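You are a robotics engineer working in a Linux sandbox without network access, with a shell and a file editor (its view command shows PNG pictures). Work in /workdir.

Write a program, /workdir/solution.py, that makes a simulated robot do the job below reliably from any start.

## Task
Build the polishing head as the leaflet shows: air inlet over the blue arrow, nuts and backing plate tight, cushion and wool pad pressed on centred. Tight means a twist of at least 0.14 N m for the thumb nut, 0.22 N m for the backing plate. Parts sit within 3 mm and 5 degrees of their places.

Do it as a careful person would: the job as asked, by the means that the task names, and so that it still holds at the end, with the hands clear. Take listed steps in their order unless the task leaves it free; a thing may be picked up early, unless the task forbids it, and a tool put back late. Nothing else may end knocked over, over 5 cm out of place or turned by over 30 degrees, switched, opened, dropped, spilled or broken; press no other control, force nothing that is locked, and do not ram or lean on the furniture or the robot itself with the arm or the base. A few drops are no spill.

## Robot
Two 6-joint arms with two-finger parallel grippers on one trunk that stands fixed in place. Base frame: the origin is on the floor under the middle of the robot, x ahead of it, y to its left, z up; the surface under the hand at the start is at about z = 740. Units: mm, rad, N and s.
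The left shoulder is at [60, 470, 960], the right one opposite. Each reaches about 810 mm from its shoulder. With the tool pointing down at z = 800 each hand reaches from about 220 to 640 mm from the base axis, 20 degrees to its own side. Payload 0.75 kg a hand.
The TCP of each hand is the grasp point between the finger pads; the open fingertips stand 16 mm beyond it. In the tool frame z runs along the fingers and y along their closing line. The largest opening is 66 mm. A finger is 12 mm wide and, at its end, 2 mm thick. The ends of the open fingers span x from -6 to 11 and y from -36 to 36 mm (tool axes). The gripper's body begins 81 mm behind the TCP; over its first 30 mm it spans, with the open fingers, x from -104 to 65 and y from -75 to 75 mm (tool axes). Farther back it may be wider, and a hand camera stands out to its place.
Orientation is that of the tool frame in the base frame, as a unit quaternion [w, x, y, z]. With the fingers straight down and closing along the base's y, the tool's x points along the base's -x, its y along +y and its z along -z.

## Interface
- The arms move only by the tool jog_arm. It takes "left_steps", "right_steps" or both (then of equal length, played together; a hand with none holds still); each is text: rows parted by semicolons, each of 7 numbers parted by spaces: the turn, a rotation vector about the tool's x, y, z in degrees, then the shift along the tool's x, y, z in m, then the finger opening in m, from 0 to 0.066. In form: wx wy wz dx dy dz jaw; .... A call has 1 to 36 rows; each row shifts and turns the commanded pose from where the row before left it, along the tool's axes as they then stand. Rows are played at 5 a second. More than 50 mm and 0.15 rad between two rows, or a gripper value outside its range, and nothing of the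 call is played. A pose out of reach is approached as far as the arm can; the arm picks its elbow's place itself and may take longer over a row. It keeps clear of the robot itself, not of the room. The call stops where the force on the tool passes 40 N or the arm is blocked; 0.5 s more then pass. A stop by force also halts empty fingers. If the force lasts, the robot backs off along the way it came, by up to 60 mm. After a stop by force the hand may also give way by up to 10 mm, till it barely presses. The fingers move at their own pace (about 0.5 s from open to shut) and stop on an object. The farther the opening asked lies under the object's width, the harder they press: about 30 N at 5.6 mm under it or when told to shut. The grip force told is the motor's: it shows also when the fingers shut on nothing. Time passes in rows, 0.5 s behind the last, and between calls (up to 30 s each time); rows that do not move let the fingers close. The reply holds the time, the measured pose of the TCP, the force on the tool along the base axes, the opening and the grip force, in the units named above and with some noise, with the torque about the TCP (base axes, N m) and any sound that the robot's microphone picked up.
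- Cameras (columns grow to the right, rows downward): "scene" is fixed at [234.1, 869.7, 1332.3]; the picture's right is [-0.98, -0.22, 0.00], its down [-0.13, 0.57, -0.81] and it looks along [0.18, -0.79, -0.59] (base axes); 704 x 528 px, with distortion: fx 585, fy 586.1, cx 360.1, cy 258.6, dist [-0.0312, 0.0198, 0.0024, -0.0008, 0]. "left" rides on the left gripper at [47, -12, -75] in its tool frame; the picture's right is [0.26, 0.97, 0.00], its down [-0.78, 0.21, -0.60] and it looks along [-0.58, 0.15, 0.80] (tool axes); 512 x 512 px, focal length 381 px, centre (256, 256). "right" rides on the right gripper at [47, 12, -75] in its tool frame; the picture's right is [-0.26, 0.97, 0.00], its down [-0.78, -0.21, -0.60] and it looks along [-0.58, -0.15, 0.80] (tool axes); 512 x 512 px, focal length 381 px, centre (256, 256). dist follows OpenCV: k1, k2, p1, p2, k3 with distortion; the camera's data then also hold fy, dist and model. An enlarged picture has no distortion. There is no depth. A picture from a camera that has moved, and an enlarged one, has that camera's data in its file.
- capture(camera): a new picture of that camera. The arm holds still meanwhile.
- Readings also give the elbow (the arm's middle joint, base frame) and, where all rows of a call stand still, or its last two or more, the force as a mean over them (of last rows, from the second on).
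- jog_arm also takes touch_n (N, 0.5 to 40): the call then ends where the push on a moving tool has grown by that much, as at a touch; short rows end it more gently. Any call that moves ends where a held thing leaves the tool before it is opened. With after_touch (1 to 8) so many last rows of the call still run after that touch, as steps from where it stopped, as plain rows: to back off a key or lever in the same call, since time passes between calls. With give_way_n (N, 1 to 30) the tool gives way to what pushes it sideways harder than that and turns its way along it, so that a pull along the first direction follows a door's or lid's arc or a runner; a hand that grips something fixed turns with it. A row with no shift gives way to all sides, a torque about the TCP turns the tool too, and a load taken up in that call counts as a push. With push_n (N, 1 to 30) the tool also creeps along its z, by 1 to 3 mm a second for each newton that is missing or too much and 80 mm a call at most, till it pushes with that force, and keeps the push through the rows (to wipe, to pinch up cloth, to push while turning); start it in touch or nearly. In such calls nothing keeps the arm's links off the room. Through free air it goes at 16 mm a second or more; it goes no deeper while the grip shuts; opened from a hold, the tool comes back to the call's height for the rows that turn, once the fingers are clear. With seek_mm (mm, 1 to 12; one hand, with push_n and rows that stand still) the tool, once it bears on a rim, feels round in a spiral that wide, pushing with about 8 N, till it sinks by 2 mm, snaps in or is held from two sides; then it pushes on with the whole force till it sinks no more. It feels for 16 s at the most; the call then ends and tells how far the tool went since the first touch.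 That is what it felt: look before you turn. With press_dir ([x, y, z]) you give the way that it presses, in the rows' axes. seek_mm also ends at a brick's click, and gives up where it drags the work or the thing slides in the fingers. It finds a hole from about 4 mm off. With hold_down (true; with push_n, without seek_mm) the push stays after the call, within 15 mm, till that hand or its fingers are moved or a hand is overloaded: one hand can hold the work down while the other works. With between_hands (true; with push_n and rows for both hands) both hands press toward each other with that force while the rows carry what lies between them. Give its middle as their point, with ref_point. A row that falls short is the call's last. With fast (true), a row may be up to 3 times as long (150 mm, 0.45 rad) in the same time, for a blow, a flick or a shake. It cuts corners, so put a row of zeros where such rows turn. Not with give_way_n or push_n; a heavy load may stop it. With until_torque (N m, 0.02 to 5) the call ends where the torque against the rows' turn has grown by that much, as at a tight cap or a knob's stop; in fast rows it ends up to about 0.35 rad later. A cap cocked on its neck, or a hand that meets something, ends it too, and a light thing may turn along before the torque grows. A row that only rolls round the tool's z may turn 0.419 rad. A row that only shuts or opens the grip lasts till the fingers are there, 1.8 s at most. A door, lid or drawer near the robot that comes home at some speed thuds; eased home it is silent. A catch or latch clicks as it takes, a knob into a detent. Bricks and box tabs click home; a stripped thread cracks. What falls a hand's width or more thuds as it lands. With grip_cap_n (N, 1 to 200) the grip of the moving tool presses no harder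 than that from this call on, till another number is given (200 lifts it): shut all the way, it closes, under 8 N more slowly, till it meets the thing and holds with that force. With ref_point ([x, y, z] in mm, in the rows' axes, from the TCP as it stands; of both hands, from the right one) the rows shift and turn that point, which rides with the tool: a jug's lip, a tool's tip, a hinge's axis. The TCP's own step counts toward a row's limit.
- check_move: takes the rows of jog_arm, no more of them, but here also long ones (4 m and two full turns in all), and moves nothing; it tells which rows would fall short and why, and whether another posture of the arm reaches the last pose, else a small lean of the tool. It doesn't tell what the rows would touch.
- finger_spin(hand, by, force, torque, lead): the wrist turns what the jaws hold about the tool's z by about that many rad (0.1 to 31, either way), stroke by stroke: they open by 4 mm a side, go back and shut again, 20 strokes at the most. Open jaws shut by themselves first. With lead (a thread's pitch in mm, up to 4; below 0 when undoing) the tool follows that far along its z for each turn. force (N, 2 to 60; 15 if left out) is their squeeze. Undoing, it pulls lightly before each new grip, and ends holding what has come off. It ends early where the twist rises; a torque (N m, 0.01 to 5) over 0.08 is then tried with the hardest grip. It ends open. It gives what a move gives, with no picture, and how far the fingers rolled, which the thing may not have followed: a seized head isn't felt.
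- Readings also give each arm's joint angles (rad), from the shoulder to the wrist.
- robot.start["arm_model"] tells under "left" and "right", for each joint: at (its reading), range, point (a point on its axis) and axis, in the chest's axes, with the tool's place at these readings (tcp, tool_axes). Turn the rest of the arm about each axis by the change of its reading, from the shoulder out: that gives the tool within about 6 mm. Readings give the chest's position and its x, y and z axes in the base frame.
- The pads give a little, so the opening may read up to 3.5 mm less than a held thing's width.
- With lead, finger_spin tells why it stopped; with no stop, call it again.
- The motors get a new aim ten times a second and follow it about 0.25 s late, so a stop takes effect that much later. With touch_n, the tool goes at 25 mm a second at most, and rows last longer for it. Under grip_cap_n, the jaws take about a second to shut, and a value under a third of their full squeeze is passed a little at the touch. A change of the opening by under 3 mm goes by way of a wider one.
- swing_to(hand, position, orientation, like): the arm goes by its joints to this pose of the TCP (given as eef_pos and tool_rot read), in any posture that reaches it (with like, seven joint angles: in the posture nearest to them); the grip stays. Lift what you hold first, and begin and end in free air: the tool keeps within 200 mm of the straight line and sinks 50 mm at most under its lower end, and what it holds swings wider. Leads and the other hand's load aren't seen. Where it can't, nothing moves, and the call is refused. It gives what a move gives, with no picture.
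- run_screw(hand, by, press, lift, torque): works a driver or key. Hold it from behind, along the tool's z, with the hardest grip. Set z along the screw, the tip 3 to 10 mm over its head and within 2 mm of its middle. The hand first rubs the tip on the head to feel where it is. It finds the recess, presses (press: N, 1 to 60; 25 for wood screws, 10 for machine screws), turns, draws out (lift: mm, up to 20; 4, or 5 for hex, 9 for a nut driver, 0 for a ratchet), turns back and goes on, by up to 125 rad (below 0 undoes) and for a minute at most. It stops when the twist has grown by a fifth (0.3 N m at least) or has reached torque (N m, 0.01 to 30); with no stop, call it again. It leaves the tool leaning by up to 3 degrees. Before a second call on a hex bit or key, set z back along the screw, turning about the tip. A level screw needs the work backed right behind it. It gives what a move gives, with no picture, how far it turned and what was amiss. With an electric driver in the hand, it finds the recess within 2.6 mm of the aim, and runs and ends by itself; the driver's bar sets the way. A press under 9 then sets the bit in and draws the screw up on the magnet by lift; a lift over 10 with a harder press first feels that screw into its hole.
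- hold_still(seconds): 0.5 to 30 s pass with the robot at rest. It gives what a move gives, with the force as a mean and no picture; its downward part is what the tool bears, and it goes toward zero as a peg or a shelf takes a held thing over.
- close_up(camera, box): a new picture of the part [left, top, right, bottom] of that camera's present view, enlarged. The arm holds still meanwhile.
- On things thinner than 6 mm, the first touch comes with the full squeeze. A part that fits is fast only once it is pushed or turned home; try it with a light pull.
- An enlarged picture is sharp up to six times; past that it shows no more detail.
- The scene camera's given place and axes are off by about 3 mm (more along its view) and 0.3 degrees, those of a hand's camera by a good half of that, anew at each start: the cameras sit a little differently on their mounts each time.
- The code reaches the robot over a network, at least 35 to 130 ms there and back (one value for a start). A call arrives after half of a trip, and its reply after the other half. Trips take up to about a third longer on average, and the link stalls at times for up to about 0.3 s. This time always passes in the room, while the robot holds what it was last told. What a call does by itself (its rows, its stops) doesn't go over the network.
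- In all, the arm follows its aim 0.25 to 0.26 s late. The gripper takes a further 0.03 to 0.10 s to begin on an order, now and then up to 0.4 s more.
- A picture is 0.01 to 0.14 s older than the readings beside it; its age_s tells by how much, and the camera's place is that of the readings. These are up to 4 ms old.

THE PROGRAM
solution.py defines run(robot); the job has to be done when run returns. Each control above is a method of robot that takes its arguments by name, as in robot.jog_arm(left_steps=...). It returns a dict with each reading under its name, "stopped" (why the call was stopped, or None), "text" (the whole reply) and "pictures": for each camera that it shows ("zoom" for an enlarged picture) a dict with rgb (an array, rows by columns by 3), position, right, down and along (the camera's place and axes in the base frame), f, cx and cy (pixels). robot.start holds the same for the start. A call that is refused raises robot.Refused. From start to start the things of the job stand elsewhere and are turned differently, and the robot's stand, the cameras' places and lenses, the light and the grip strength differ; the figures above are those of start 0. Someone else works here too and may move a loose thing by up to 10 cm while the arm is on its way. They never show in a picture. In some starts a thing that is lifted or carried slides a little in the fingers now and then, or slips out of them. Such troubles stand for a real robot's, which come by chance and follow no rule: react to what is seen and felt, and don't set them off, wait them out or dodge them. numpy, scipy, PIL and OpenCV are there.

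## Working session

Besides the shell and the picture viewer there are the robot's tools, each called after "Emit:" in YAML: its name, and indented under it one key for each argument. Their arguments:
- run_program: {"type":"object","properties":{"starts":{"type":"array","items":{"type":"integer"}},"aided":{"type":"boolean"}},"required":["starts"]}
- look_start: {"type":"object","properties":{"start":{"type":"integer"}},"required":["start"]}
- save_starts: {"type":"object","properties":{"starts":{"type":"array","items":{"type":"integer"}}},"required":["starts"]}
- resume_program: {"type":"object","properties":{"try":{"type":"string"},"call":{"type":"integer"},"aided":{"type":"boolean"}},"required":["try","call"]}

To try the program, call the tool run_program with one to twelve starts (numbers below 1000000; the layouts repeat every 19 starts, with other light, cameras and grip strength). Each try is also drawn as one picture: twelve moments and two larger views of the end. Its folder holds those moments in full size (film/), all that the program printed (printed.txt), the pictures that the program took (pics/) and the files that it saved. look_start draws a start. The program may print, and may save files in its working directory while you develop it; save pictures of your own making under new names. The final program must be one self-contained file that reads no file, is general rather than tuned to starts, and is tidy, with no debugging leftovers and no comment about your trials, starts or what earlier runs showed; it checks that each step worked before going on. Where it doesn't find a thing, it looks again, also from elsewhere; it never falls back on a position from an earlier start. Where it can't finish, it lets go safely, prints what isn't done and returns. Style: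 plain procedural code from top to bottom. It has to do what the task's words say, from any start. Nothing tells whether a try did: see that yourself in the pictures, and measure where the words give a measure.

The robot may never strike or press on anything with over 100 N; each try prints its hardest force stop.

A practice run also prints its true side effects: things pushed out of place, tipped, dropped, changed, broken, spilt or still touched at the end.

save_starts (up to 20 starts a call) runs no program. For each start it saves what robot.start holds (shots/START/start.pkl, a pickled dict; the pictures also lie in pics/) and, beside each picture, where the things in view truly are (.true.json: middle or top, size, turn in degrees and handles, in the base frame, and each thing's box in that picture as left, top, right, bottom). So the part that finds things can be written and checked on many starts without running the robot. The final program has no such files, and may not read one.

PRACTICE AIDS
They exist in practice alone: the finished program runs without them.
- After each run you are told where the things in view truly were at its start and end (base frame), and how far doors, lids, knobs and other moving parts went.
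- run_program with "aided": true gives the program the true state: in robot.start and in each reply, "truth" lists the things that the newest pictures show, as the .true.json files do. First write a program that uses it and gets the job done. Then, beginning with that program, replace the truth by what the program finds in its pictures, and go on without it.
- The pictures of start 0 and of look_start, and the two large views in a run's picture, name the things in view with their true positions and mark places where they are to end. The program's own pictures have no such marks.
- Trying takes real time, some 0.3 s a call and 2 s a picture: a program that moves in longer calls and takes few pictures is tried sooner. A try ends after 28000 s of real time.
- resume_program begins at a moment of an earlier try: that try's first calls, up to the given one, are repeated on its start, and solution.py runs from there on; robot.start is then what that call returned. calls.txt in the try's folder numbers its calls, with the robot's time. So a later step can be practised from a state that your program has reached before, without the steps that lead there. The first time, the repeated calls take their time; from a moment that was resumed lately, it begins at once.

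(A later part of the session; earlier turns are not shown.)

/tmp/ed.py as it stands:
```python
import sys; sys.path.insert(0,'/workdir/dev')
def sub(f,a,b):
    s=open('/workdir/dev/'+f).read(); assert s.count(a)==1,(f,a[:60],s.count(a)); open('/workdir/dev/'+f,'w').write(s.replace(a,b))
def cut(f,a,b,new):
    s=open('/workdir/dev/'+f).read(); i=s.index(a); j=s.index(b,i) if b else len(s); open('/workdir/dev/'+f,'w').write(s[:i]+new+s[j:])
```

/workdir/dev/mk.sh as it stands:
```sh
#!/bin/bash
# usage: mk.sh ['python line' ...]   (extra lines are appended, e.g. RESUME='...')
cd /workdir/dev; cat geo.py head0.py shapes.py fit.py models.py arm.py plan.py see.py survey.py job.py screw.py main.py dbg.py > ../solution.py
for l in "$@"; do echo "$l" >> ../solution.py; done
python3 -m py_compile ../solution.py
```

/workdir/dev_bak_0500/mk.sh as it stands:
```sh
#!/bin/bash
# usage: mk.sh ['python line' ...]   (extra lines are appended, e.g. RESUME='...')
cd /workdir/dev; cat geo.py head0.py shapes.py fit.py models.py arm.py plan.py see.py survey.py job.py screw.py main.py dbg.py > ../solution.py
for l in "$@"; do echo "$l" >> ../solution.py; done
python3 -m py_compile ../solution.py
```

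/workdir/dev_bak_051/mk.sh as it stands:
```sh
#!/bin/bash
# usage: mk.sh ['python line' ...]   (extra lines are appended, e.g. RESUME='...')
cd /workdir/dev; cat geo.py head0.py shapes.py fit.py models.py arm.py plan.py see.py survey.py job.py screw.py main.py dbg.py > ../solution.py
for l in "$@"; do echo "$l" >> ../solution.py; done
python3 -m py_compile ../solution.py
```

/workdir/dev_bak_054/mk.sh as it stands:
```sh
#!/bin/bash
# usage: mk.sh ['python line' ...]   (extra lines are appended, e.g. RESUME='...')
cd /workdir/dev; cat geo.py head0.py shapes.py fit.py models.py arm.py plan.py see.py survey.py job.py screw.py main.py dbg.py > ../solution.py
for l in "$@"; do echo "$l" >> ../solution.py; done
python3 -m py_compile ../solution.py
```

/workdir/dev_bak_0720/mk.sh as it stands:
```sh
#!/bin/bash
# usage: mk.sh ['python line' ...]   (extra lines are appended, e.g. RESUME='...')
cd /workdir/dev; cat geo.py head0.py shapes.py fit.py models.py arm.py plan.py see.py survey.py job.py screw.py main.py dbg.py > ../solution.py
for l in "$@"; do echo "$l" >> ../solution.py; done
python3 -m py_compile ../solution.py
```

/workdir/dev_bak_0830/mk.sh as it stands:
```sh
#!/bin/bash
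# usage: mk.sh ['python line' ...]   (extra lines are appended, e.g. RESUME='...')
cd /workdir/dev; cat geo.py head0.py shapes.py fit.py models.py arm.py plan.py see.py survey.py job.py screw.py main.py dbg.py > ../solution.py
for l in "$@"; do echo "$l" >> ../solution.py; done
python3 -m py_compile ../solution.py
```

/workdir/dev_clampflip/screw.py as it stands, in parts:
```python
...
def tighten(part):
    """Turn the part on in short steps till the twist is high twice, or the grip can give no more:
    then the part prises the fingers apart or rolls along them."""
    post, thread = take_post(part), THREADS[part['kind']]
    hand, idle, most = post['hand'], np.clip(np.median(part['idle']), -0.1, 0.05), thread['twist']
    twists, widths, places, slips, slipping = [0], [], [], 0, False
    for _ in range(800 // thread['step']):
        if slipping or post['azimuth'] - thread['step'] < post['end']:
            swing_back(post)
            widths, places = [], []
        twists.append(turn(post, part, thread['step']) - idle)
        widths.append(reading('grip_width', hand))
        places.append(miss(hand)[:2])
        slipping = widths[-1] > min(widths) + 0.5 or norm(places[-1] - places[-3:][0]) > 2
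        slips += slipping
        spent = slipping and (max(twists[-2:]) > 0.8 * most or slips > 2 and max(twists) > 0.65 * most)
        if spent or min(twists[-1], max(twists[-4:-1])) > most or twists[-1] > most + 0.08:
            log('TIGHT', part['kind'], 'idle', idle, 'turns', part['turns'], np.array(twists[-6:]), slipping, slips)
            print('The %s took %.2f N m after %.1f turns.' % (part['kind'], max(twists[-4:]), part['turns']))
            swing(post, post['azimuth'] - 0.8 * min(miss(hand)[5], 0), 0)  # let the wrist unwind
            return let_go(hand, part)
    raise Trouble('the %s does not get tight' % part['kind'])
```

```bash
cd /workdir; cd dev; ./mk.sh
```

```text
(no output)
```

Emit:
run_program:
  starts: [96,97,98,99,100,101,102,103,104,105,106,107]
  aided: true

```text
start 96: the program ran to its end; ended at 2015 s after 1213 calls; force stops 0; side effects: none; picture: runs/060_start96/film.png
truly, at the start (base frame, mm): air motor middle [341.0, 15.0, 788.0], turned 120.0 degrees; clamp flange middle [329.0, 203.0, 749.0], turned -56.0 degrees; splash guard middle [586.0, 220.0, 748.0], turned -94.0 degrees; thumb nut middle [477.0, 124.0, 747.0], turned -136.0 degrees; thumb nut middle [558.0, 68.0, 747.0], turned 41.0 degrees; thumb nut middle [458.0, -391.0, 747.0], turned -45.0 degrees; backing plate middle [485.0, -306.0, 755.0], turned -155.0 degrees; foam cushion middle [263.0, -196.0, 746.0], turned -78.0 degrees; small wool pad middle [620.0, -163.0, 749.0], turned -95.0 degrees; mounting flange middle [490.0, -80.0, 786.0], turned -90.0 degrees
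truly, at the end (base frame, mm): air motor middle [481.0, -81.0, 799.0], turned -90.0 degrees; clamp flange middle [500.0, -81.0, 818.0], turned -90.0 degrees; splash guard middle [490.0, -81.0, 837.0], turned -41.0 degrees; thumb nut middle [470.0, -46.0, 822.0], turned -162.0 degrees; thumb nut middle [470.0, -115.0, 822.0], turned -149.0 degrees; backing plate middle [490.0, -81.0, 847.0], turned -174.0 degrees; foam cushion middle [490.0, -81.0, 868.0], turned -168.0 degrees; small wool pad middle [490.0, -81.0, 883.0], turned -85.0 degrees; screw block middle [545.0, 860.0, 751.0], turned -90.0 degrees
Setback: the nut is not where it was
The nut took 0.28 N m after 6.5 turns.
The nut took 0.27 N m after 6.2 turns.
The nut took 0.31 N m after 6.1 turns.
The nut took 0.23 N m after 6.8 turns.
The nut took 0.29 N m after 6.5 turns.
The nut took 0.33 N m after 6.2 turns.
The plate took 0.46 N m after 4.1 turns.
The polishing head is built.

start 97: the program ran to its end; ended at 1887 s after 1137 calls; force stops 0; side effects: none; picture: runs/060_start97/film.png
truly, at the start (base frame, mm): air motor middle [491.0, -222.0, 788.0], turned -45.0 degrees; clamp flange middle [638.0, 165.0, 749.0], turned -54.0 degrees; splash guard middle [454.0, 194.0, 748.0], turned -96.0 degrees; thumb nut middle [588.0, -179.0, 747.0], turned -146.0 degrees; thumb nut middle [487.0, 77.0, 747.0], turned -175.0 degrees; thumb nut middle [350.0, -42.0, 747.0], turned 170.0 degrees; backing plate middle [381.0, -124.0, 755.0], turned 25.0 degrees; foam cushion middle [281.0, -135.0, 746.0], turned -95.0 degrees; small wool pad middle [393.0, -380.0, 749.0], turned 90.0 degrees; mounting flange middle [490.0, -80.0, 786.0], turned -90.0 degrees
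truly, at the end (base frame, mm): air motor middle [482.0, -80.0, 799.0], turned -91.0 degrees; clamp flange middle [485.0, -89.0, 818.0], turned 149.0 degrees; splash guard middle [491.0, -80.0, 837.0], turned -136.0 degrees; thumb nut middle [470.0, -45.0, 822.0], turned -161.0 degrees; thumb nut middle [530.0, -81.0, 822.0], turned 130.0 degrees; thumb nut middle [470.0, -115.0, 822.0], turned 52.0 degrees; backing plate middle [490.0, -80.0, 847.0], turned 3.0 degrees; foam cushion middle [490.0, -80.0, 868.0], turned -55.0 degrees; small wool pad middle [490.0, -80.0, 883.0], turned 39.0 degrees
The nut took 0.26 N m after 6.3 turns.
The nut took 0.13 N m after 6.5 turns.
The nut took 0.27 N m after 6.4 turns.
The nut took 0.18 N m after 6.9 turns.
The nut took 0.17 N m after 6.8 turns.
The nut took 0.24 N m after 6.7 turns.
The plate took 0.46 N m after 4.1 turns.
The polishing head is built.

start 98: the program ran to its end; ended at 1714 s after 1068 calls; force stops 0; side effects: none; picture: runs/060_start98/film.png
truly, at the start (base frame, mm): air motor middle [626.0, 87.0, 788.0], turned 156.0 degrees; clamp flange middle [377.0, 371.0, 749.0], turned 93.0 degrees; splash guard middle [741.0, 380.0, 748.0], turned 34.0 degrees; thumb nut middle [456.0, -220.0, 747.0], turned 58.0 degrees; thumb nut middle [391.0, 292.0, 747.0], turned -108.0 degrees; thumb nut middle [298.0, -46.0, 747.0], turned -2.0 degrees; backing plate middle [608.0, 282.0, 755.0], turned 94.0 degrees; foam cushion middle [522.0, -67.0, 746.0], turned -112.0 degrees; small wool pad middle [538.0, -182.0, 749.0], turned 85.0 degrees; mounting flange middle [490.0, 120.0, 786.0], turned -90.0 degrees
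truly, at the end (base frame, mm): air motor middle [481.0, 121.0, 799.0], turned -91.0 degrees; clamp flange middle [485.0, 129.0, 818.0], turned 29.0 degrees; splash guard middle [490.0, 120.0, 837.0], turned 57.0 degrees; thumb nut middle [469.0, 86.0, 822.0], turned 2.0 degrees; thumb nut middle [530.0, 120.0, 822.0], turned 166.0 degrees; thumb nut middle [470.0, 155.0, 822.0], turned 39.0 degrees; backing plate middle [490.0, 121.0, 847.0], turned 51.0 degrees; foam cushion middle [490.0, 121.0, 868.0], turned -73.0 degrees; small wool pad middle [490.0, 121.0, 883.0], turned 138.0 degrees
The nut took 0.27 N m after 6.5 turns.
The nut took 0.27 N m after 6.0 turns.
The nut took 0.23 N m after 6.0 turns.
The nut took 0.29 N m after 6.6 turns.
The nut took 0.27 N m after 6.2 turns.
The nut took 0.25 N m after 6.2 turns.
The plate took 0.53 N m after 4.2 turns.
The polishing head is built.

start 99: the program ran to its end; ended at 1694 s after 1068 calls; force stops 0; side effects: none; picture: runs/060_start99/film.png
truly, at the start (base frame, mm): air motor middle [346.0, 194.0, 788.0], turned 13.0 degrees; clamp flange middle [421.0, 434.0, 749.0], turned -58.0 degrees; splash guard middle [611.0, 218.0, 748.0], turned -133.0 degrees; thumb nut middle [381.0, 115.0, 747.0], turned -173.0 degrees; thumb nut middle [567.0, 81.0, 747.0], turned -134.0 degrees; thumb nut middle [431.0, -15.0, 747.0], turned -107.0 degrees; backing plate middle [545.0, 339.0, 755.0], turned -9.0 degrees; foam cushion middle [573.0, 3.0, 746.0], turned 57.0 degrees; small wool pad middle [472.0, -115.0, 749.0], turned 2.0 degrees; mounting flange middle [490.0, 170.0, 786.0], turned -90.0 degrees
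truly, at the end (base frame, mm): air motor middle [481.0, 171.0, 799.0], turned -90.0 degrees; clamp flange middle [500.0, 170.0, 818.0], turned -91.0 degrees; splash guard middle [489.0, 171.0, 837.0], turned -164.0 degrees; thumb nut middle [469.0, 136.0, 822.0], turned 79.0 degrees; thumb nut middle [470.0, 205.0, 822.0], turned -116.0 degrees; thumb nut middle [529.0, 170.0, 822.0], turned -103.0 degrees; backing plate middle [490.0, 171.0, 847.0], turned -36.0 degrees; foam cushion middle [490.0, 171.0, 868.0], turned 22.0 degrees; small wool pad middle [490.0, 171.0, 883.0], turned 52.0 degrees; test amplifier middle [555.0, -885.0, 790.0], turned -90.0 degrees
The nut took 0.20 N m after 6.5 turns.
The nut took 0.25 N m after 6.1 turns.
The nut took 0.27 N m after 6.2 turns.
The nut took 0.21 N m after 6.6 turns.
The nut took 0.28 N m after 6.4 turns.
The nut took 0.22 N m after 6.3 turns.
The plate took 0.47 N m after 4.1 turns.
The polishing head is built.

start 100: the program ran to its end; ended at 2510 s after 1276 calls; force stops 0; side effects: none; picture: runs/060_start100/film.png
truly, at the start (base frame, mm): air motor middle [300.0, 241.0, 788.0], turned 54.0 degrees; clamp flange middle [313.0, 72.0, 749.0], turned -138.0 degrees; splash guard middle [457.0, 356.0, 748.0], turned -54.0 degrees; thumb nut middle [522.0, -140.0, 747.0], turned 135.0 degrees; thumb nut middle [568.0, -79.0, 747.0], turned 174.0 degrees; thumb nut middle [528.0, -93.0, 747.0], turned 30.0 degrees; backing plate middle [590.0, -204.0, 755.0], turned 122.0 degrees; foam cushion middle [480.0, -454.0, 746.0], turned -87.0 degrees; small wool pad middle [380.0, -105.0, 749.0], turned 113.0 degrees; mounting flange middle [490.0, 20.0, 786.0], turned -90.0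 degrees
truly, at the end (base frame, mm): air motor middle [482.0, 21.0, 799.0], turned -91.0 degrees; clamp flange middle [501.0, 20.0, 818.0], turned -91.0 degrees; splash guard middle [491.0, 21.0, 837.0], turned -154.0 degrees; thumb nut middle [470.0, 55.0, 822.0], turned 169.0 degrees; thumb nut middle [470.0, -14.0, 822.0], turned 91.0 degrees; thumb nut middle [530.0, 20.0, 822.0], turned -28.0 degrees; backing plate middle [491.0, 20.0, 847.0], turned 109.0 degrees; foam cushion middle [491.0, 20.0, 868.0], turned -121.0 degrees; small wool pad middle [491.0, 20.0, 883.0], turned 119.0 degrees
The nut took 0.35 N m after 6.3 turns.
The nut took 0.29 N m after 6.1 turns.
The nut took 0.25 N m after 7.0 turns.
The nut took 0.38 N m after 6.3 turns.
The nut took 0.32 N m after 6.3 turns.
The nut took 0.24 N m after 7.3 turns.
Setback: the plate is not where it was
The plate took 0.44 N m after 4.2 turns.
The polishing head is built.

start 101: the program ran to its end; ended at 1655 s after 1046 calls; force stops 0; side effects: none; picture: runs/060_start101/film.png
truly, at the start (base frame, mm): air motor middle [602.0, 255.0, 788.0], turned -121.0 degrees; clamp flange middle [454.0, 395.0, 749.0], turned -85.0 degrees; splash guard middle [338.0, 227.0, 748.0], turned 103.0 degrees; thumb nut middle [455.0, -68.0, 747.0], turned 22.0 degrees; thumb nut middle [344.0, 52.0, 747.0], turned -140.0 degrees; thumb nut middle [379.0, -137.0, 747.0], turned 65.0 degrees; backing plate middle [540.0, -252.0, 755.0], turned 19.0 degrees; foam cushion middle [613.0, 9.0, 746.0], turned -7.0 degrees; small wool pad middle [518.0, -167.0, 749.0], turned -76.0 degrees; mounting flange middle [490.0, 120.0, 786.0], turned -90.0 degrees
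truly, at the end (base frame, mm): air motor middle [482.0, 120.0, 799.0], turned -92.0 degrees; clamp flange middle [501.0, 120.0, 818.0], turned -91.0 degrees; splash guard middle [490.0, 120.0, 837.0], turned 143.0 degrees; thumb nut middle [470.0, 155.0, 822.0], turned 99.0 degrees; thumb nut middle [470.0, 86.0, 822.0], turned 162.0 degrees; thumb nut middle [530.0, 119.0, 822.0], turned 56.0 degrees; backing plate middle [490.0, 120.0, 847.0], turned 43.0 degrees; foam cushion middle [490.0, 120.0, 868.0], turned 51.0 degrees; small wool pad middle [490.0, 120.0, 883.0], turned -23.0 degrees
The nut took 0.25 N m after 6.4 turns.
The nut took 0.32 N m after 6.1 turns.
The nut took 0.29 N m after 6.0 turns.
The nut took 0.26 N m after 6.6 turns.
The nut took 0.23 N m after 6.3 turns.
The nut took 0.26 N m after 6.2 turns.
Setback: the plate is not where it was
The plate took 0.53 N m after 4.2 turns.
The polishing head is built.

start 102: the program ran to its end; ended at 1841 s after 1154 calls; force stops 0; side effects: none; picture: runs/060_start102/film.png
truly, at the start (base frame, mm): air motor middle [440.0, 247.0, 788.0], turned 129.0 degrees; clamp flange middle [457.0, 417.0, 749.0], turned 75.0 degrees; splash guard middle [578.0, 407.0, 748.0], turned 177.0 degrees; thumb nut middle [310.0, 237.0, 747.0], turned 85.0 degrees; thumb nut middle [522.0, -54.0, 747.0], turned -7.0 degrees; thumb nut middle [588.0, -19.0, 747.0], turned 50.0 degrees; backing plate middle [401.0, -34.0, 755.0], turned -35.0 degrees; foam cushion middle [618.0, 55.0, 746.0], turned 177.0 degrees; small wool pad middle [567.0, -179.0, 749.0], turned 89.0 degrees; mounting flange middle [490.0, 120.0, 786.0], turned -90.0 degrees; leaflet middle [787.0, 222.0,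 873.0], turned -82.0 degrees
truly, at the end (base frame, mm): air motor middle [482.0, 120.0, 799.0], turned -91.0 degrees; clamp flange middle [486.0, 128.0, 818.0], turned 29.0 degrees; splash guard middle [490.0, 120.0, 837.0], turned -155.0 degrees; thumb nut middle [470.0, 155.0, 822.0], turned 72.0 degrees; thumb nut middle [470.0, 85.0, 822.0], turned -115.0 degrees; backing plate middle [490.0, 120.0, 847.0], turned -34.0 degrees; foam cushion middle [490.0, 120.0, 868.0], turned 107.0 degrees; small wool pad middle [490.0, 120.0, 883.0], turned 138.0 degrees
Setback: the nut is not where it was
The nut took 0.29 N m after 6.4 turns.
The nut took 0.25 N m after 5.9 turns.
The nut took 0.30 N m after 6.1 turns.
The nut took 0.26 N m after 6.5 turns.
The nut took 0.32 N m after 6.1 turns.
The nut took 0.30 N m after 6.2 turns.
The plate took 0.49 N m after 4.1 turns.
The polishing head is built.

start 103: the program ran to its end; ended at 2120 s after 1377 calls; force stops 0; side effects: none; picture: runs/060_start103/film.png
truly, at the start (base frame, mm): air motor middle [590.0, -59.0, 788.0], turned 145.0 degrees; clamp flange middle [663.0, 388.0, 749.0], turned -121.0 degrees; splash guard middle [345.0, 72.0, 748.0], turned 84.0 degrees; thumb nut middle [484.0, -111.0, 747.0], turned -125.0 degrees; thumb nut middle [493.0, -180.0, 747.0], turned 84.0 degrees; thumb nut middle [628.0, -203.0, 747.0], turned -68.0 degrees; backing plate middle [534.0, 209.0, 755.0], turned 155.0 degrees; foam cushion middle [405.0, -37.0, 746.0], turned -15.0 degrees; small wool pad middle [303.0, -102.0, 749.0], turned 108.0 degrees; mounting flange middle [490.0, 70.0, 786.0], turned -90.0 degrees; leaflet middle [772.0, -23.0, 873.0], turned -94.0 degrees
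truly, at the end (base frame, mm): air motor middle [481.0, 70.0, 799.0], turned -89.0 degrees; clamp flange middle [485.0, 61.0, 818.0], turned 150.0 degrees; splash guard middle [490.0, 70.0, 837.0], turned 89.0 degrees; thumb nut middle [530.0, 70.0, 822.0], turned -34.0 degrees; thumb nut middle [470.0, 105.0, 822.0], turned 176.0 degrees; thumb nut middle [469.0, 36.0, 822.0], turned -149.0 degrees; backing plate middle [490.0, 70.0, 847.0], turned 103.0 degrees; foam cushion middle [490.0, 70.0, 868.0], turned 24.0 degrees; small wool pad middle [490.0, 70.0, 883.0], turned 126.0 degrees
Setback: the motor is not in the fingers
Setback: the right arm was stopped: stopped in row 12 (right hand): the held thing left the tool; the commanded pose is now the measured one
The nut took 0.26 N m after 6.3 turns.
The nut took 0.27 N m after 6.0 turns.
The nut took 0.20 N m after 6.0 turns.
The nut took 0.31 N m after 6.4 turns.
The nut took 0.29 N m after 6.2 turns.
The nut took 0.28 N m after 6.1 turns.
The plate took 0.49 N m after 4.2 turns.
The polishing head is built.

start 104: the program ran to its end; ended at 1791 s after 1086 calls; force stops 0; side effects: none; picture: runs/060_start104/film.png
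truly, at the start (base frame, mm): air motor middle [415.0, 348.0, 788.0], turned 6.0 degrees; clamp flange middle [609.0, 176.0, 749.0], turned -176.0 degrees; splash guard middle [525.0, 309.0, 748.0], turned -98.0 degrees; thumb nut middle [608.0, 76.0, 747.0], turned 101.0 degrees; thumb nut middle [397.0, -28.0, 747.0], turned -63.0 degrees; thumb nut middle [507.0, 241.0, 747.0], turned -43.0 degrees; backing plate middle [475.0, -18.0, 755.0], turned -83.0 degrees; foam cushion middle [615.0, -127.0, 746.0], turned -58.0 degrees; small wool pad middle [505.0, -224.0, 749.0], turned -53.0 degrees; mounting flange middle [490.0, 120.0, 786.0], turned -90.0 degrees
truly, at the end (base frame, mm): air motor middle [482.0, 120.0, 799.0], turned -91.0 degrees; clamp flange middle [486.0, 111.0, 818.0], turned 149.0 degrees; splash guard middle [490.0, 120.0, 837.0], turned 18.0 degrees; thumb nut middle [470.0, 85.0, 822.0], turned -34.0 degrees; thumb nut middle [471.0, 155.0, 822.0], turned -41.0 degrees; thumb nut middle [530.0, 119.0, 822.0], turned -77.0 degrees; backing plate middle [491.0, 120.0, 847.0], turned -95.0 degrees; foam cushion middle [491.0, 120.0, 868.0], turned 12.0 degrees; small wool pad middle [491.0, 120.0, 883.0], turned -3.0 degrees
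The nut took 0.37 N m after 6.4 turns.
The nut took 0.26 N m after 5.9 turns.
The nut took 0.31 N m after 6.1 turns.
The nut took 0.36 N m after 6.5 turns.
The nut took 0.28 N m after 6.1 turns.
The nut took 0.20 N m after 6.2 turns.
The plate took 0.50 N m after 4.5 turns.
The polishing head is built.

start 105: the program ran to its end; ended at 1733 s after 1100 calls; force stops 0; side effects: none; picture: runs/060_start105/film.png
truly, at the start (base frame, mm): air motor middle [342.0, 68.0, 788.0], turned -136.0 degrees; clamp flange middle [544.0, 322.0, 749.0], turned 176.0 degrees; splash guard middle [430.0, 280.0, 748.0], turned 116.0 degrees; thumb nut middle [512.0, -84.0, 747.0], turned 8.0 degrees; thumb nut middle [562.0, 205.0, 747.0], turned -48.0 degrees; thumb nut middle [380.0, -189.0, 747.0], turned -68.0 degrees; backing plate middle [514.0, 4.0, 755.0], turned 75.0 degrees; foam cushion middle [506.0, -230.0, 746.0], turned -116.0 degrees; small wool pad middle [440.0, -102.0, 749.0], turned -165.0 degrees; mounting flange middle [490.0, 120.0, 786.0], turned -90.0 degrees
truly, at the end (base frame, mm): air motor middle [482.0, 120.0, 799.0], turned -90.0 degrees; clamp flange middle [485.0, 111.0, 818.0], turned 149.0 degrees; splash guard middle [490.0, 120.0, 837.0], turned 147.0 degrees; thumb nut middle [530.0, 119.0, 822.0], turned 24.0 degrees; thumb nut middle [470.0, 155.0, 822.0], turned -112.0 degrees; thumb nut middle [470.0, 86.0, 822.0], turned -148.0 degrees; backing plate middle [490.0, 120.0, 847.0], turned 45.0 degrees; foam cushion middle [490.0, 120.0, 868.0], turned -73.0 degrees; small wool pad middle [490.0, 120.0, 883.0], turned -163.0 degrees
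The nut took 0.25 N m after 6.5 turns.
The nut took 0.26 N m after 5.9 turns.
The nut took 0.27 N m after 6.4 turns.
The nut took 0.27 N m after 6.6 turns.
The nut took 0.30 N m after 6.0 turns.
The nut took 0.25 N m after 6.5 turns.
The plate took 0.46 N m after 4.1 turns.
The polishing head is built.

start 106: the program ran to its end; ended at 1852 s after 1069 calls; force stops 0; side effects: none; picture: runs/060_start106/film.png
truly, at the start (base frame, mm): air motor middle [361.0, 54.0, 788.0], turned 17.0 degrees; clamp flange middle [605.0, 258.0, 749.0], turned 160.0 degrees; splash guard middle [342.0, 224.0, 748.0], turned -47.0 degrees; thumb nut middle [538.0, -64.0, 747.0], turned 84.0 degrees; thumb nut middle [556.0, 167.0, 747.0], turned -83.0 degrees; thumb nut middle [590.0, 74.0, 747.0], turned -61.0 degrees; backing plate middle [618.0, 141.0, 755.0], turned 146.0 degrees; foam cushion middle [430.0, -125.0, 746.0], turned 175.0 degrees; small wool pad middle [561.0, -181.0, 749.0], turned 26.0 degrees; mounting flange middle [490.0, 70.0, 786.0], turned -90.0 degrees
truly, at the end (base frame, mm): air motor middle [482.0, 70.0, 799.0], turned -91.0 degrees; clamp flange middle [485.0, 61.0, 818.0], turned 149.0 degrees; splash guard middle [490.0, 70.0, 837.0], turned 13.0 degrees; thumb nut middle [470.0, 36.0, 822.0], turned -21.0 degrees; thumb nut middle [530.0, 70.0, 822.0], turned -53.0 degrees; thumb nut middle [470.0, 105.0, 822.0], turned 51.0 degrees; backing plate middle [490.0, 70.0, 847.0], turned 113.0 degrees; foam cushion middle [490.0, 70.0, 868.0], turned -143.0 degrees; small wool pad middle [490.0, 70.0, 883.0], turned 74.0 degrees
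The nut took 0.27 N m after 6.3 turns.
The nut took 0.27 N m after 6.0 turns.
The nut took 0.31 N m after 6.1 turns.
The nut took 0.27 N m after 6.7 turns.
The nut took 0.25 N m after 6.1 turns.
The nut took 0.28 N m after 6.2 turns.
The plate took 0.51 N m after 4.0 turns.
The polishing head is built.

start 107: the program ran to its end; ended at 1938 s after 1129 calls; force stops 0; side effects: none; picture: runs/060_start107/film.png
truly, at the start (base frame, mm): air motor middle [333.0, 81.0, 788.0], turned -42.0 degrees; clamp flange middle [666.0, 339.0, 749.0], turned -150.0 degrees; splash guard middle [355.0, 404.0, 748.0], turned -145.0 degrees; thumb nut middle [363.0, 5.0, 747.0], turned 129.0 degrees; thumb nut middle [440.0, -97.0, 747.0], turned 71.0 degrees; thumb nut middle [405.0, -178.0, 747.0], turned 74.0 degrees; backing plate middle [504.0, 213.0, 755.0], turned 168.0 degrees; foam cushion middle [629.0, 105.0, 746.0], turned 160.0 degrees; small wool pad middle [562.0, -169.0, 749.0], turned -99.0 degrees; mounting flange middle [490.0, 70.0, 786.0], turned -90.0 degrees
truly, at the end (base frame, mm): air motor middle [481.0, 71.0, 799.0], turned -90.0 degrees; clamp flange middle [485.0, 61.0, 818.0], turned 150.0 degrees; splash guard middle [491.0, 70.0, 837.0], turned 87.0 degrees; thumb nut middle [470.0, 105.0, 822.0], turned 145.0 degrees; thumb nut middle [530.0, 70.0, 822.0], turned 101.0 degrees; thumb nut middle [469.0, 36.0, 822.0], turned -95.0 degrees; backing plate middle [490.0, 70.0, 847.0], turned 131.0 degrees; foam cushion middle [490.0, 70.0, 868.0], turned 172.0 degrees; small wool pad middle [490.0, 70.0, 883.0], turned -51.0 degrees
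Setback: the clamp is not where it was
The nut took 0.29 N m after 6.3 turns.
The nut took 0.27 N m after 6.0 turns.
The nut took 0.28 N m after 6.3 turns.
The nut took 0.29 N m after 6.5 turns.
The nut took 0.22 N m after 6.2 turns.
The nut took 0.22 N m after 6.6 turns.
The plate took 0.43 N m after 4.1 turns.
The polishing head is built.
```

```bash
cd /workdir/runs; grep -h BEYOND 060_*/log.txt | cut -c1-150 | awk '{$1="";print}' | sort | uniq -c | sort -rn | head -12; grep -c BEYOND 060_*/log.txt | tr '\n' ' '; echo; grep -H "TIGHT?" 060_*/log.txt | cut -c1-150; echo; grep -E "TIGHT |POST" 060_start97/log.txt | cut -c1-170
```

```text
060_start100/log.txt:0 060_start101/log.txt:0 060_start102/log.txt:0 060_start103/log.txt:0 060_start104/log.txt:0 060_start105/log.txt:0 060_start106/log.txt:0 060_start107/log.txt:0 060_start96/log.txt:0 060_start97/log.txt:0 060_start98/log.txt:0 060_start99/log.txt:0 

488 POST nut right 16 356 444
710 POST nut right 16 352 460
924 POST nut right 0 300 500
1081 POST nut right 0 300 500
1140 TIGHT nut idle 0.02 turns 6.34 [0.04 0.08 0.12 0.19 0.26 0.17] True 1
1145 POST nut right 16 352 460
1214 TIGHT nut idle 0.02 turns 6.46 [ 0.11  0.17  0.08 -0.01  0.09  0.13] True 3
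1218 POST nut right 16 356 444
1289 TIGHT nut idle -0.0 turns 6.38 [ 0.19  0.1   0.07 -0.02  0.27  0.13] True 1
1294 POST nut right 0 300 500
1336 TIGHT nut idle 0.02 turns 6.87 [0.18 0.12 0.07 0.04 0.18 0.13] True 3
1340 POST nut right 16 352 460
1371 TIGHT nut idle 0.02 turns 6.79 [0.12 0.17 0.04 0.17 0.13 0.06] True 3
1375 POST nut right 16 356 444
1404 TIGHT nut idle -0.0 turns 6.71 [ 0.15  0.12  0.05 -0.01  0.24  0.17] True 2
1562 POST plate right 24 340 464
1704 POST plate right 24 340 464
1775 TIGHT plate idle 0.05 turns 4.12 [0.03 0.13 0.11 0.1  0.24 0.46] False 0
```

```bash
cd /workdir/runs; awk '$1>=1081 && $1<=1405' 060_start97/log.txt | grep -E "turn|TIGHT" | sed -E 's/\[\(\[[^]]*\], ([-0-9.]+), [^)]*\)\]/yaw \1/' | awk '{ if ($2=="TIGHT") print; else printf "%s t%s az%s w%s T%s yaw%s | ", $1,$3,$4,$6,$8,$NF; if (++n%4==0) printf "\n"}' | cut -c1-220; grep -E "^[0-9]+ width" 060_start97/log.txt | head -3
```

```text
1099 t5.43 az490 w18.9 T0.04 yaw3.0 | 1100 t5.46 az480 w18.9 T0.05 yaw-7.0 | 1101 t5.48 az470 w18.9 T0.04 yaw-17.0 | 1102 t5.51 az460 w18.9 T0.03 yaw-27.0 | 
1103 t5.54 az450 w18.9 T0.06 yaw-37.0 | 1104 t5.57 az440 w18.9 T0.03 yaw-47.0 | 1105 t5.59 az430 w18.9 T0.03 yaw-57.0 | 1106 t5.62 az420 w18.9 T0.02 yaw-67.0 | 
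1107 t5.65 az410 w18.9 T0.05 yaw-77.0 | 1108 t5.68 az400 w18.9 T0.03 yaw-87.0 | 1109 t5.71 az390 w18.9 T0.05 yaw-97.0 | 1110 t5.73 az380 w18.9 T0.0 yaw-107.0 | 
1111 t5.76 az370 w18.9 T-0.0 yaw-117.0 | 1112 t5.79 az360 w18.9 T-0.01 yaw-127.0 | 1113 t5.82 az350 w18.9 T0.02 yaw-137.0 | 1114 t5.84 az340 w18.9 T0.02 yaw-147.0 | 
1115 t5.87 az330 w18.9 T-0.01 yaw-157.0 | 1116 t5.9 az320 w18.9 T0.03 yaw-167.0 | 1117 t5.93 az310 w18.9 T0.04 yaw-177.0 | 1118 t5.96 az300 w18.9 T0.01 yaw173.0 | 
1128 t5.98 az490 w18.2 T0.04 yaw164.0 | 1129 t6.01 az480 w18.2 T0.05 yaw154.0 | 1130 t6.04 az470 w18.2 T0.04 yaw144.0 | 1131 t6.07 az460 w18.2 T0.06 yaw135.0 | 
1132 t6.09 az450 w18.2 T0.04 yaw124.0 | 1133 t6.12 az440 w18.2 T0.04 yaw115.0 | 1134 t6.15 az430 w18.2 T0.06 yaw105.0 | 1134 t6.18 az420 w18.2 T0.05 yaw95.0 | 
1136 t6.21 az410 w18.2 T0.06 yaw85.0 | 1136 t6.23 az400 w18.2 T0.1 yaw75.0 | 1137 t6.26 az390 w18.2 T0.15 yaw67.0 | 1138 t6.29 az380 w18.2 T0.21 yaw60.0 | 
1139 t6.32 az370 w18.2 T0.28 yaw52.0 | 1140 t6.34 az360 w19.1 T0.19 yaw51.0 | 1140 TIGHT nut idle 0.02 turns 6.34 [0.04 0.08 0.12 0.19 0.26 0.17] True 1
1159 t5.43 az450 w18.2 T-0.01 yaw55.0 | 
1160 t5.46 az440 w18.2 T0.01 yaw45.0 | 1160 t5.48 az430 w18.2 T0.02 yaw35.0 | 1162 t5.51 az420 w18.2 T0.05 yaw25.0 | 1162 t5.54 az410 w18.2 T0.06 yaw15.0 | 
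1163 t5.57 az400 w18.2 T0.08 yaw5.0 | 1164 t5.59 az390 w18.2 T0.07 yaw-4.0 | 1165 t5.62 az380 w18.2 T0.04 yaw-14.0 | 1166 t5.65 az370 w18.2 T0.06 yaw-24.0 | 
1167 t5.68 az360 w18.2 T0.14 yaw-33.0 | 1174 t5.71 az450 w18.7 T0.14 yaw-43.0 | 1175 t5.73 az440 w18.8 T0.1 yaw-52.0 | 1176 t5.76 az430 w18.8 T0.11 yaw-61.0 | 
1177 t5.79 az420 w18.9 T0.08 yaw-64.0 | 1178 t5.82 az410 w18.4 T-0.01 yaw-64.0 | 1179 t5.84 az400 w18.6 T0.15 yaw-68.0 | 1180 t5.87 az390 w18.6 T0.17 yaw-76.0 | 
1181 t5.9 az380 w18.6 T0.18 yaw-85.0 | 1182 t5.93 az370 w18.6 T0.21 yaw-95.0 | 1183 t5.96 az360 w18.6 T0.25 yaw-104.0 | 1190 t5.98 az450 w19.1 T0.07 yaw-104.0 | 
1190 t6.01 az440 w18.6 T0.06 yaw-104.0 | 1192 t6.04 az430 w18.4 T0.24 yaw-108.0 | 1192 t6.07 az420 w18.4 T0.22 yaw-116.0 | 1194 t6.09 az410 w18.4 T0.27 yaw-125.0 | 
1194 t6.12 az400 w18.6 T0.12 yaw-131.0 | 1195 t6.15 az390 w19.0 T0.08 yaw-131.0 | 1201 t6.18 az450 w18.4 T-0.01 yaw-131.0 | 1202 t6.21 az440 w18.4 T0.21 yaw-132.0 | 
1203 t6.23 az430 w18.9 T0.15 yaw-136.0 | 1204 t6.26 az420 w19.0 T0.09 yaw-137.0 | 1208 t6.29 az450 w19.0 T0.02 yaw-137.0 | 1209 t6.32 az440 w18.4 T0.12 yaw-137.0 | 
1210 t6.34 az430 w18.6 T0.19 yaw-139.0 | 1211 t6.37 az420 w18.9 T0.1 yaw-140.0 | 1212 t6.4 az410 w18.6 T0.01 yaw-140.0 | 1213 t6.43 az400 w18.3 T0.11 yaw-140.0 | 
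1214 t6.46 az390 w18.9 T0.14 yaw-141.0 | 1214 TIGHT nut idle 0.02 turns 6.46 [ 0.11  0.17  0.08 -0.01  0.09  0.13] True 3
1232 t5.41 az434 w18.7 T0.01 yaw-7.0 | 1232 t5.43 az424 w18.7 T-0.0 yaw-16.0 | 
1234 t5.46 az414 w18.6 T-0.03 yaw-25.0 | 1234 t5.49 az404 w18.6 T0.0 yaw-34.0 | 1236 t5.52 az394 w18.6 T-0.01 yaw-43.0 | 1236 t5.54 az384 w18.1 T-0.03 yaw-52.0 | 
1238 t5.57 az374 w18.1 T0.01 yaw-61.0 | 1238 t5.6 az364 w18.1 T0.03 yaw-71.0 | 1248 t5.63 az434 w18.8 T-0.05 yaw-81.0 | 1249 t5.66 az424 w18.8 T0.04 yaw-90.0 | 
1250 t5.68 az414 w18.8 T-0.04 yaw-100.0 | 1251 t5.71 az404 w18.8 T0.02 yaw-109.0 | 1252 t5.74 az394 w18.7 T0.02 yaw-118.0 | 1252 t5.77 az384 w18.6 T0.02 yaw-124.0 | 
1254 t5.79 az374 w18.6 T0.01 yaw-133.0 | 1254 t5.82 az364 w18.6 T0.11 yaw-143.0 | 1260 t5.85 az434 w18.4 T0.07 yaw-145.0 | 1261 t5.88 az424 w18.4 T0.01 yaw-154.0 | 
1262 t5.91 az414 w18.4 T0.07 yaw-164.0 | 1263 t5.93 az404 w18.4 T0.08 yaw-173.0 | 1264 t5.96 az394 w18.4 T0.1 yaw178.0 | 1265 t5.99 az384 w18.4 T0.13 yaw169.0 | 
1266 t6.02 az374 w18.4 T0.17 yaw160.0 | 1266 t6.04 az364 w18.4 T0.15 yaw151.0 | 1273 t6.07 az434 w18.5 T0.13 yaw147.0 | 1274 t6.1 az424 w18.5 T0.2 yaw140.0 | 
1275 t6.13 az414 w18.9 T0.17 yaw136.0 | 1276 t6.16 az404 w19.0 T0.07 yaw136.0 | 1277 t6.18 az394 w18.8 T0.02 yaw136.0 | 1278 t6.21 az384 w18.5 T0.21 yaw135.0 | 
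1279 t6.24 az374 w18.8 T0.19 yaw133.0 | 1280 t6.27 az364 w18.9 T0.1 yaw132.0 | 1286 t6.29 az434 w18.9 T0.07 yaw132.0 | 1287 t6.32 az424 w18.3 T-0.02 yaw132.0 | 
1288 t6.35 az414 w18.3 T0.27 yaw131.0 | 1289 t6.38 az404 w18.9 T0.13 yaw130.0 | 1289 TIGHT nut idle -0.0 turns 6.38 [ 0.19  0.1   0.07 -0.02  0.27  0.13] True 1
1308 t6.37 az490 w18.9 T0.01 yaw52.0 | 
1309 t6.4 az480 w18.6 T0.25 yaw52.0 | 1310 t6.43 az470 w18.8 T0.2 yaw52.0 | 1311 t6.46 az460 w18.8 T0.1 yaw52.0 | 1312 t6.48 az450 w18.4 T0.05 yaw52.0 | 
1313 t6.51 az440 w18.3 T0.2 yaw52.0 | 1314 t6.54 az430 w18.8 T0.16 yaw52.0 | 1315 t6.57 az420 w19.0 T0.07 yaw52.0 | 1322 t6.59 az490 w18.4 T0.04 yaw52.0 | 
1323 t6.62 az480 w18.4 T0.25 yaw52.0 | 1324 t6.65 az470 w18.9 T0.2 yaw52.0 | 1325 t6.68 az460 w19.1 T0.08 yaw52.0 | 1330 t6.71 az490 w18.7 T0.08 yaw52.0 | 
1331 t6.73 az480 w18.4 T0.2 yaw52.0 | 1332 t6.76 az470 w18.9 T0.14 yaw52.0 | 1333 t6.79 az460 w18.9 T0.09 yaw52.0 | 1334 t6.82 az450 w18.4 T0.06 yaw52.0 | 
1335 t6.84 az440 w18.3 T0.2 yaw52.0 | 1336 t6.87 az430 w19.0 T0.16 yaw52.0 | 1336 TIGHT nut idle 0.02 turns 6.87 [0.18 0.12 0.07 0.04 0.18 0.13] True 3
1352 t6.48 az450 w18.3 T0.07 yaw-128.0 | 
1353 t6.51 az440 w18.3 T0.12 yaw-134.0 | 1354 t6.54 az430 w18.3 T0.21 yaw-143.0 | 1355 t6.57 az420 w18.3 T0.21 yaw-151.0 | 1356 t6.59 az410 w18.5 T0.19 yaw-160.0 | 
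1357 t6.62 az400 w19.0 T0.12 yaw-161.0 | 1363 t6.65 az450 w18.4 T0.14 yaw-161.0 | 1364 t6.68 az440 w18.9 T0.18 yaw-161.0 | 1365 t6.71 az430 w19.2 T0.06 yaw-161.0 | 
1369 t6.73 az450 w18.3 T0.18 yaw-161.0 | 1370 t6.76 az440 w18.6 T0.15 yaw-161.0 | 1371 t6.79 az430 w19.0 T0.08 yaw-161.0 | 1371 TIGHT nut idle 0.02 turns 6.79 [0.12 0.17 0.04 0.17 0.13 0.06] True 3

1387 t6.41 az434 w19.0 T0.06 yaw135.0 | 1388 t6.43 az424 w18.6 T0.13 yaw135.0 | 1389 t6.46 az414 w18.7 T0.19 yaw134.0 | 1390 t6.49 az404 w18.9 T0.11 yaw134.0 | 
1391 t6.52 az394 w18.7 T0.05 yaw133.0 | 1392 t6.54 az384 w18.3 T0.08 yaw133.0 | 1393 t6.57 az374 w18.7 T0.15 yaw132.0 | 1394 t6.6 az364 w19.0 T0.12 yaw132.0 | 
1401 t6.63 az434 w19.0 T0.04 yaw132.0 | 1402 t6.66 az424 w18.3 T-0.01 yaw131.0 | 1403 t6.68 az414 w18.3 T0.24 yaw131.0 | 1404 t6.71 az404 w18.9 T0.17 yaw130.0 | 
1404 TIGHT nut idle -0.0 turns 6.71 [ 0.15  0.12  0.05 -0.01  0.24  0.17] True 2
205 width 22.3 22.6 [-0.34 -0.74  0.71  0.21 -0.03 -0.37]
262 width 32.9 21.5 [-0.07  0.52  0.52 -0.01 -0.3  -0.44]
318 width 33.2 22.2 [-0.26 -0.28  1.16 -0.1   0.01  0.05]
```

```bash
cd /workdir; cd dev; python3 - <<'E'
exec(open('/tmp/ed.py').read())
sub('screw.py',"max(twists[-4:]), part['turns']))","max(twists), part['turns']))")
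E
cd ..; python3 dev/final.py; wc -l solution.py; awk 'length>120{print FILENAME": "FNR": "length}' solution.py; grep -nE "log\(|truth|pickle|open\(|imwrite|debug|TODO" solution.py; python3 - <<'E'
import ast,re
s=open('/workdir/solution.py').read(); t=ast.parse(s)
names=[n.name for n in t.body if isinstance(n,(ast.FunctionDef,ast.ClassDef))]+[x.id for n in t.body if isinstance(n,ast.Assign) for tt in n.targets for x in ast.walk(tt) if isinstance(x,ast.Name)]
print('unused',[n for n in names if len(re.findall(r'\b%s\b'%n,s))<2]); print('dups',[n for n in set(names) if names.count(n)>1])
import builtins
glob=set(names)|set(dir(builtins))|{a.asname or a.name for n in t.body if isinstance(n,(ast.Import,ast.ImportFrom)) for a in n.names}
for f in t.body:
    if isinstance(f,ast.FunctionDef):
        st={x.id for x in ast.walk(f) if isinstance(x,ast.Name) and isinstance(x.ctx,ast.Store)}|{a.arg for x in ast.walk(f) if isinstance(x,ast.arguments) for a in x.args+x.kwonlyargs+[y for y in (x.vararg,x.kwarg) if y]}|{x.name for x in ast.walk(f) if isinstance(x,(ast.ExceptHandler,ast.FunctionDef))}
        ld={x.id for x in ast.walk(f) if isinstance(x,ast.Name) and isinstance(x.ctx,ast.Load)}
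        if ld-st-glob: print('undefined',f.name,ld-st-glob)
        u={x.id for x in ast.walk(f) if isinstance(x,ast.Name) and isinstance(x.ctx,ast.Store)}-ld-{'_'}
        if u: print('unread',f.name,u)
E
diff dev_bak_054/final_054.py solution.py | grep -c '^[<>]'; sed -n 1,20p solution.py; grep -n "#" solution.py | grep -v -- "-----" | cut -c1-170
```

```text
1825 solution.py
230:    tint = np.log(rgb[..., [0, 2]] / rgb[..., 1:2])
1204:    r, g, b = cv2.split(np.log(cv2.GaussianBlur(pic['rgb'].astype(np.float32), (0, 0), 1.0) + 3))
unused []
dups []
85
"""Builds the polishing head in the leaflet's order: motor, clamp flange, thumb nuts, splash guard,
backing plate, cushion and wool pad.

The hand cameras find every part by fitting its edges. Views of the mounting flange tell how each arm's
readings are off. Each part is seen before it is gripped, in the fingers and on its seat; the screwed
ones are turned till the wrist feels them tight. After a failed step the hand backs off, looks again and
tries anew.
"""
import cv2
import numpy as np
from scipy.optimize import least_squares
from scipy.spatial import ConvexHull
from scipy.spatial.transform import Rotation

UP = np.array([0.0, 0.0, 1.0])
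TABLE = 740.0


# ---------------------------------------------------------------- geometry

86:# A shape holds sample points on its edges, round walls and rolled rims (whose
87:# outlines depend on the view) and convex solids that hide what lies behind them.
151:# All poses here are in the camera's frame (x right, y down, z along the view).
152:# A group is a list of (shape, pose in the group).
335:# Each has its origin under its axis, with z up. The flange's x points away from
336:# the arrow, the motor's along the inlet and the clamp's to a hole.
477:# Poses are true ones in the base frame unless they are called "read".
478:# The error terms are: 6 joint offsets (degrees), a twist of the tool,
479:# 3 sags under the arm's weight, and a shift of the shoulder.
484:SPARE_ANGLES = [0.05, 0.01, 0.05, 0.05, 0.05, 0.05]  # kept from the ends of the joints' ranges
486:TIP = np.array([3.7, 0, 16])  # between the ends of the fingers, in the tool frame
605:# The joints trail their aim by their friction, so the aim leads the wanted angle
606:# by that much; what error is left is trimmed out from the readings.
645:            turn, stride = rotvec(step).round(4), step[:3, 3].round(1)  # rows are played to this fineness
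792:# width: across the grip; wall: the heights between which the fingers can hold it;
793:# turn: the period of its symmetry; entry: how far over its seat it meets the work;
794:# solids: upright cylinders (x, y, r, top) that bound it.
807:# The parts in the leaflet's order, with where each is set down in the mounting flange's frame.
816:LIFTING_REACH = 580  # how far out a shoulder can raise the motor
817:# How a part may lie after a fall: its axis's angles from upright, the height on the axis
818:# at which it is then gripped, and the corners (r, z) of its section.
830:CLINGING = ('cushion', 'pad')  # these look the same both ways up
1005:    left = np.full((len(costs), n), np.inf)  # cost still to come, by place and turn made so far
1190:# Kind: colour, least and most area seen (mm2), height of its middle, yaw after which it looks much the same.
1196:BLUE_MARKS = {'flange': (FLANGE_TOP, 28, 52), 'motor': (31, 22, 48)}  # height, least and most radius
1197:VIEWS = ((500, 70, -12), (330, 30, -12), (420, 430, -12), (660, 330, -5))  # x, y to the hand's side, tilt
1271:        score += 0.1 * (other[-1] == 180)  # a part on its head shows most edges of an upright one too
1344:GRIP = shift(*TIP) @ shift(0, 0, -4)  # where the fingers hold a part, in the tool frame
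1469:    world['failed_grasps'].append((hand, part['pose'][:3, 3], azimuth))  # until the part is let go in good order
1627:        part['pose'] = world['flange'] @ part['seat']  # it may have dropped onto the work; the pick looks first
1688:# The fingers swing round the part's upright axis, so the tool may lean where
1689:# the arm can't reach it from straight above. A post holds what the swings need.
1690:# free: turns that are made in long strokes; step: degrees between readings of the twist
1691:# after them; twist: the reading that counts as tight, with room for the wrist's friction.
1771:            swing(post, post['azimuth'] - 0.8 * min(miss(hand)[5], 0), 0)  # let the wrist unwind
```

```bash
cd /workdir; mkdir -p dev_bak_061; cp dev/*.py dev/mk.sh dev_bak_061/; cp solution.py dev_bak_061/final_061.py; md5sum solution.py
```

```text
625728cf7981628b904ad37338e99854  solution.py
```

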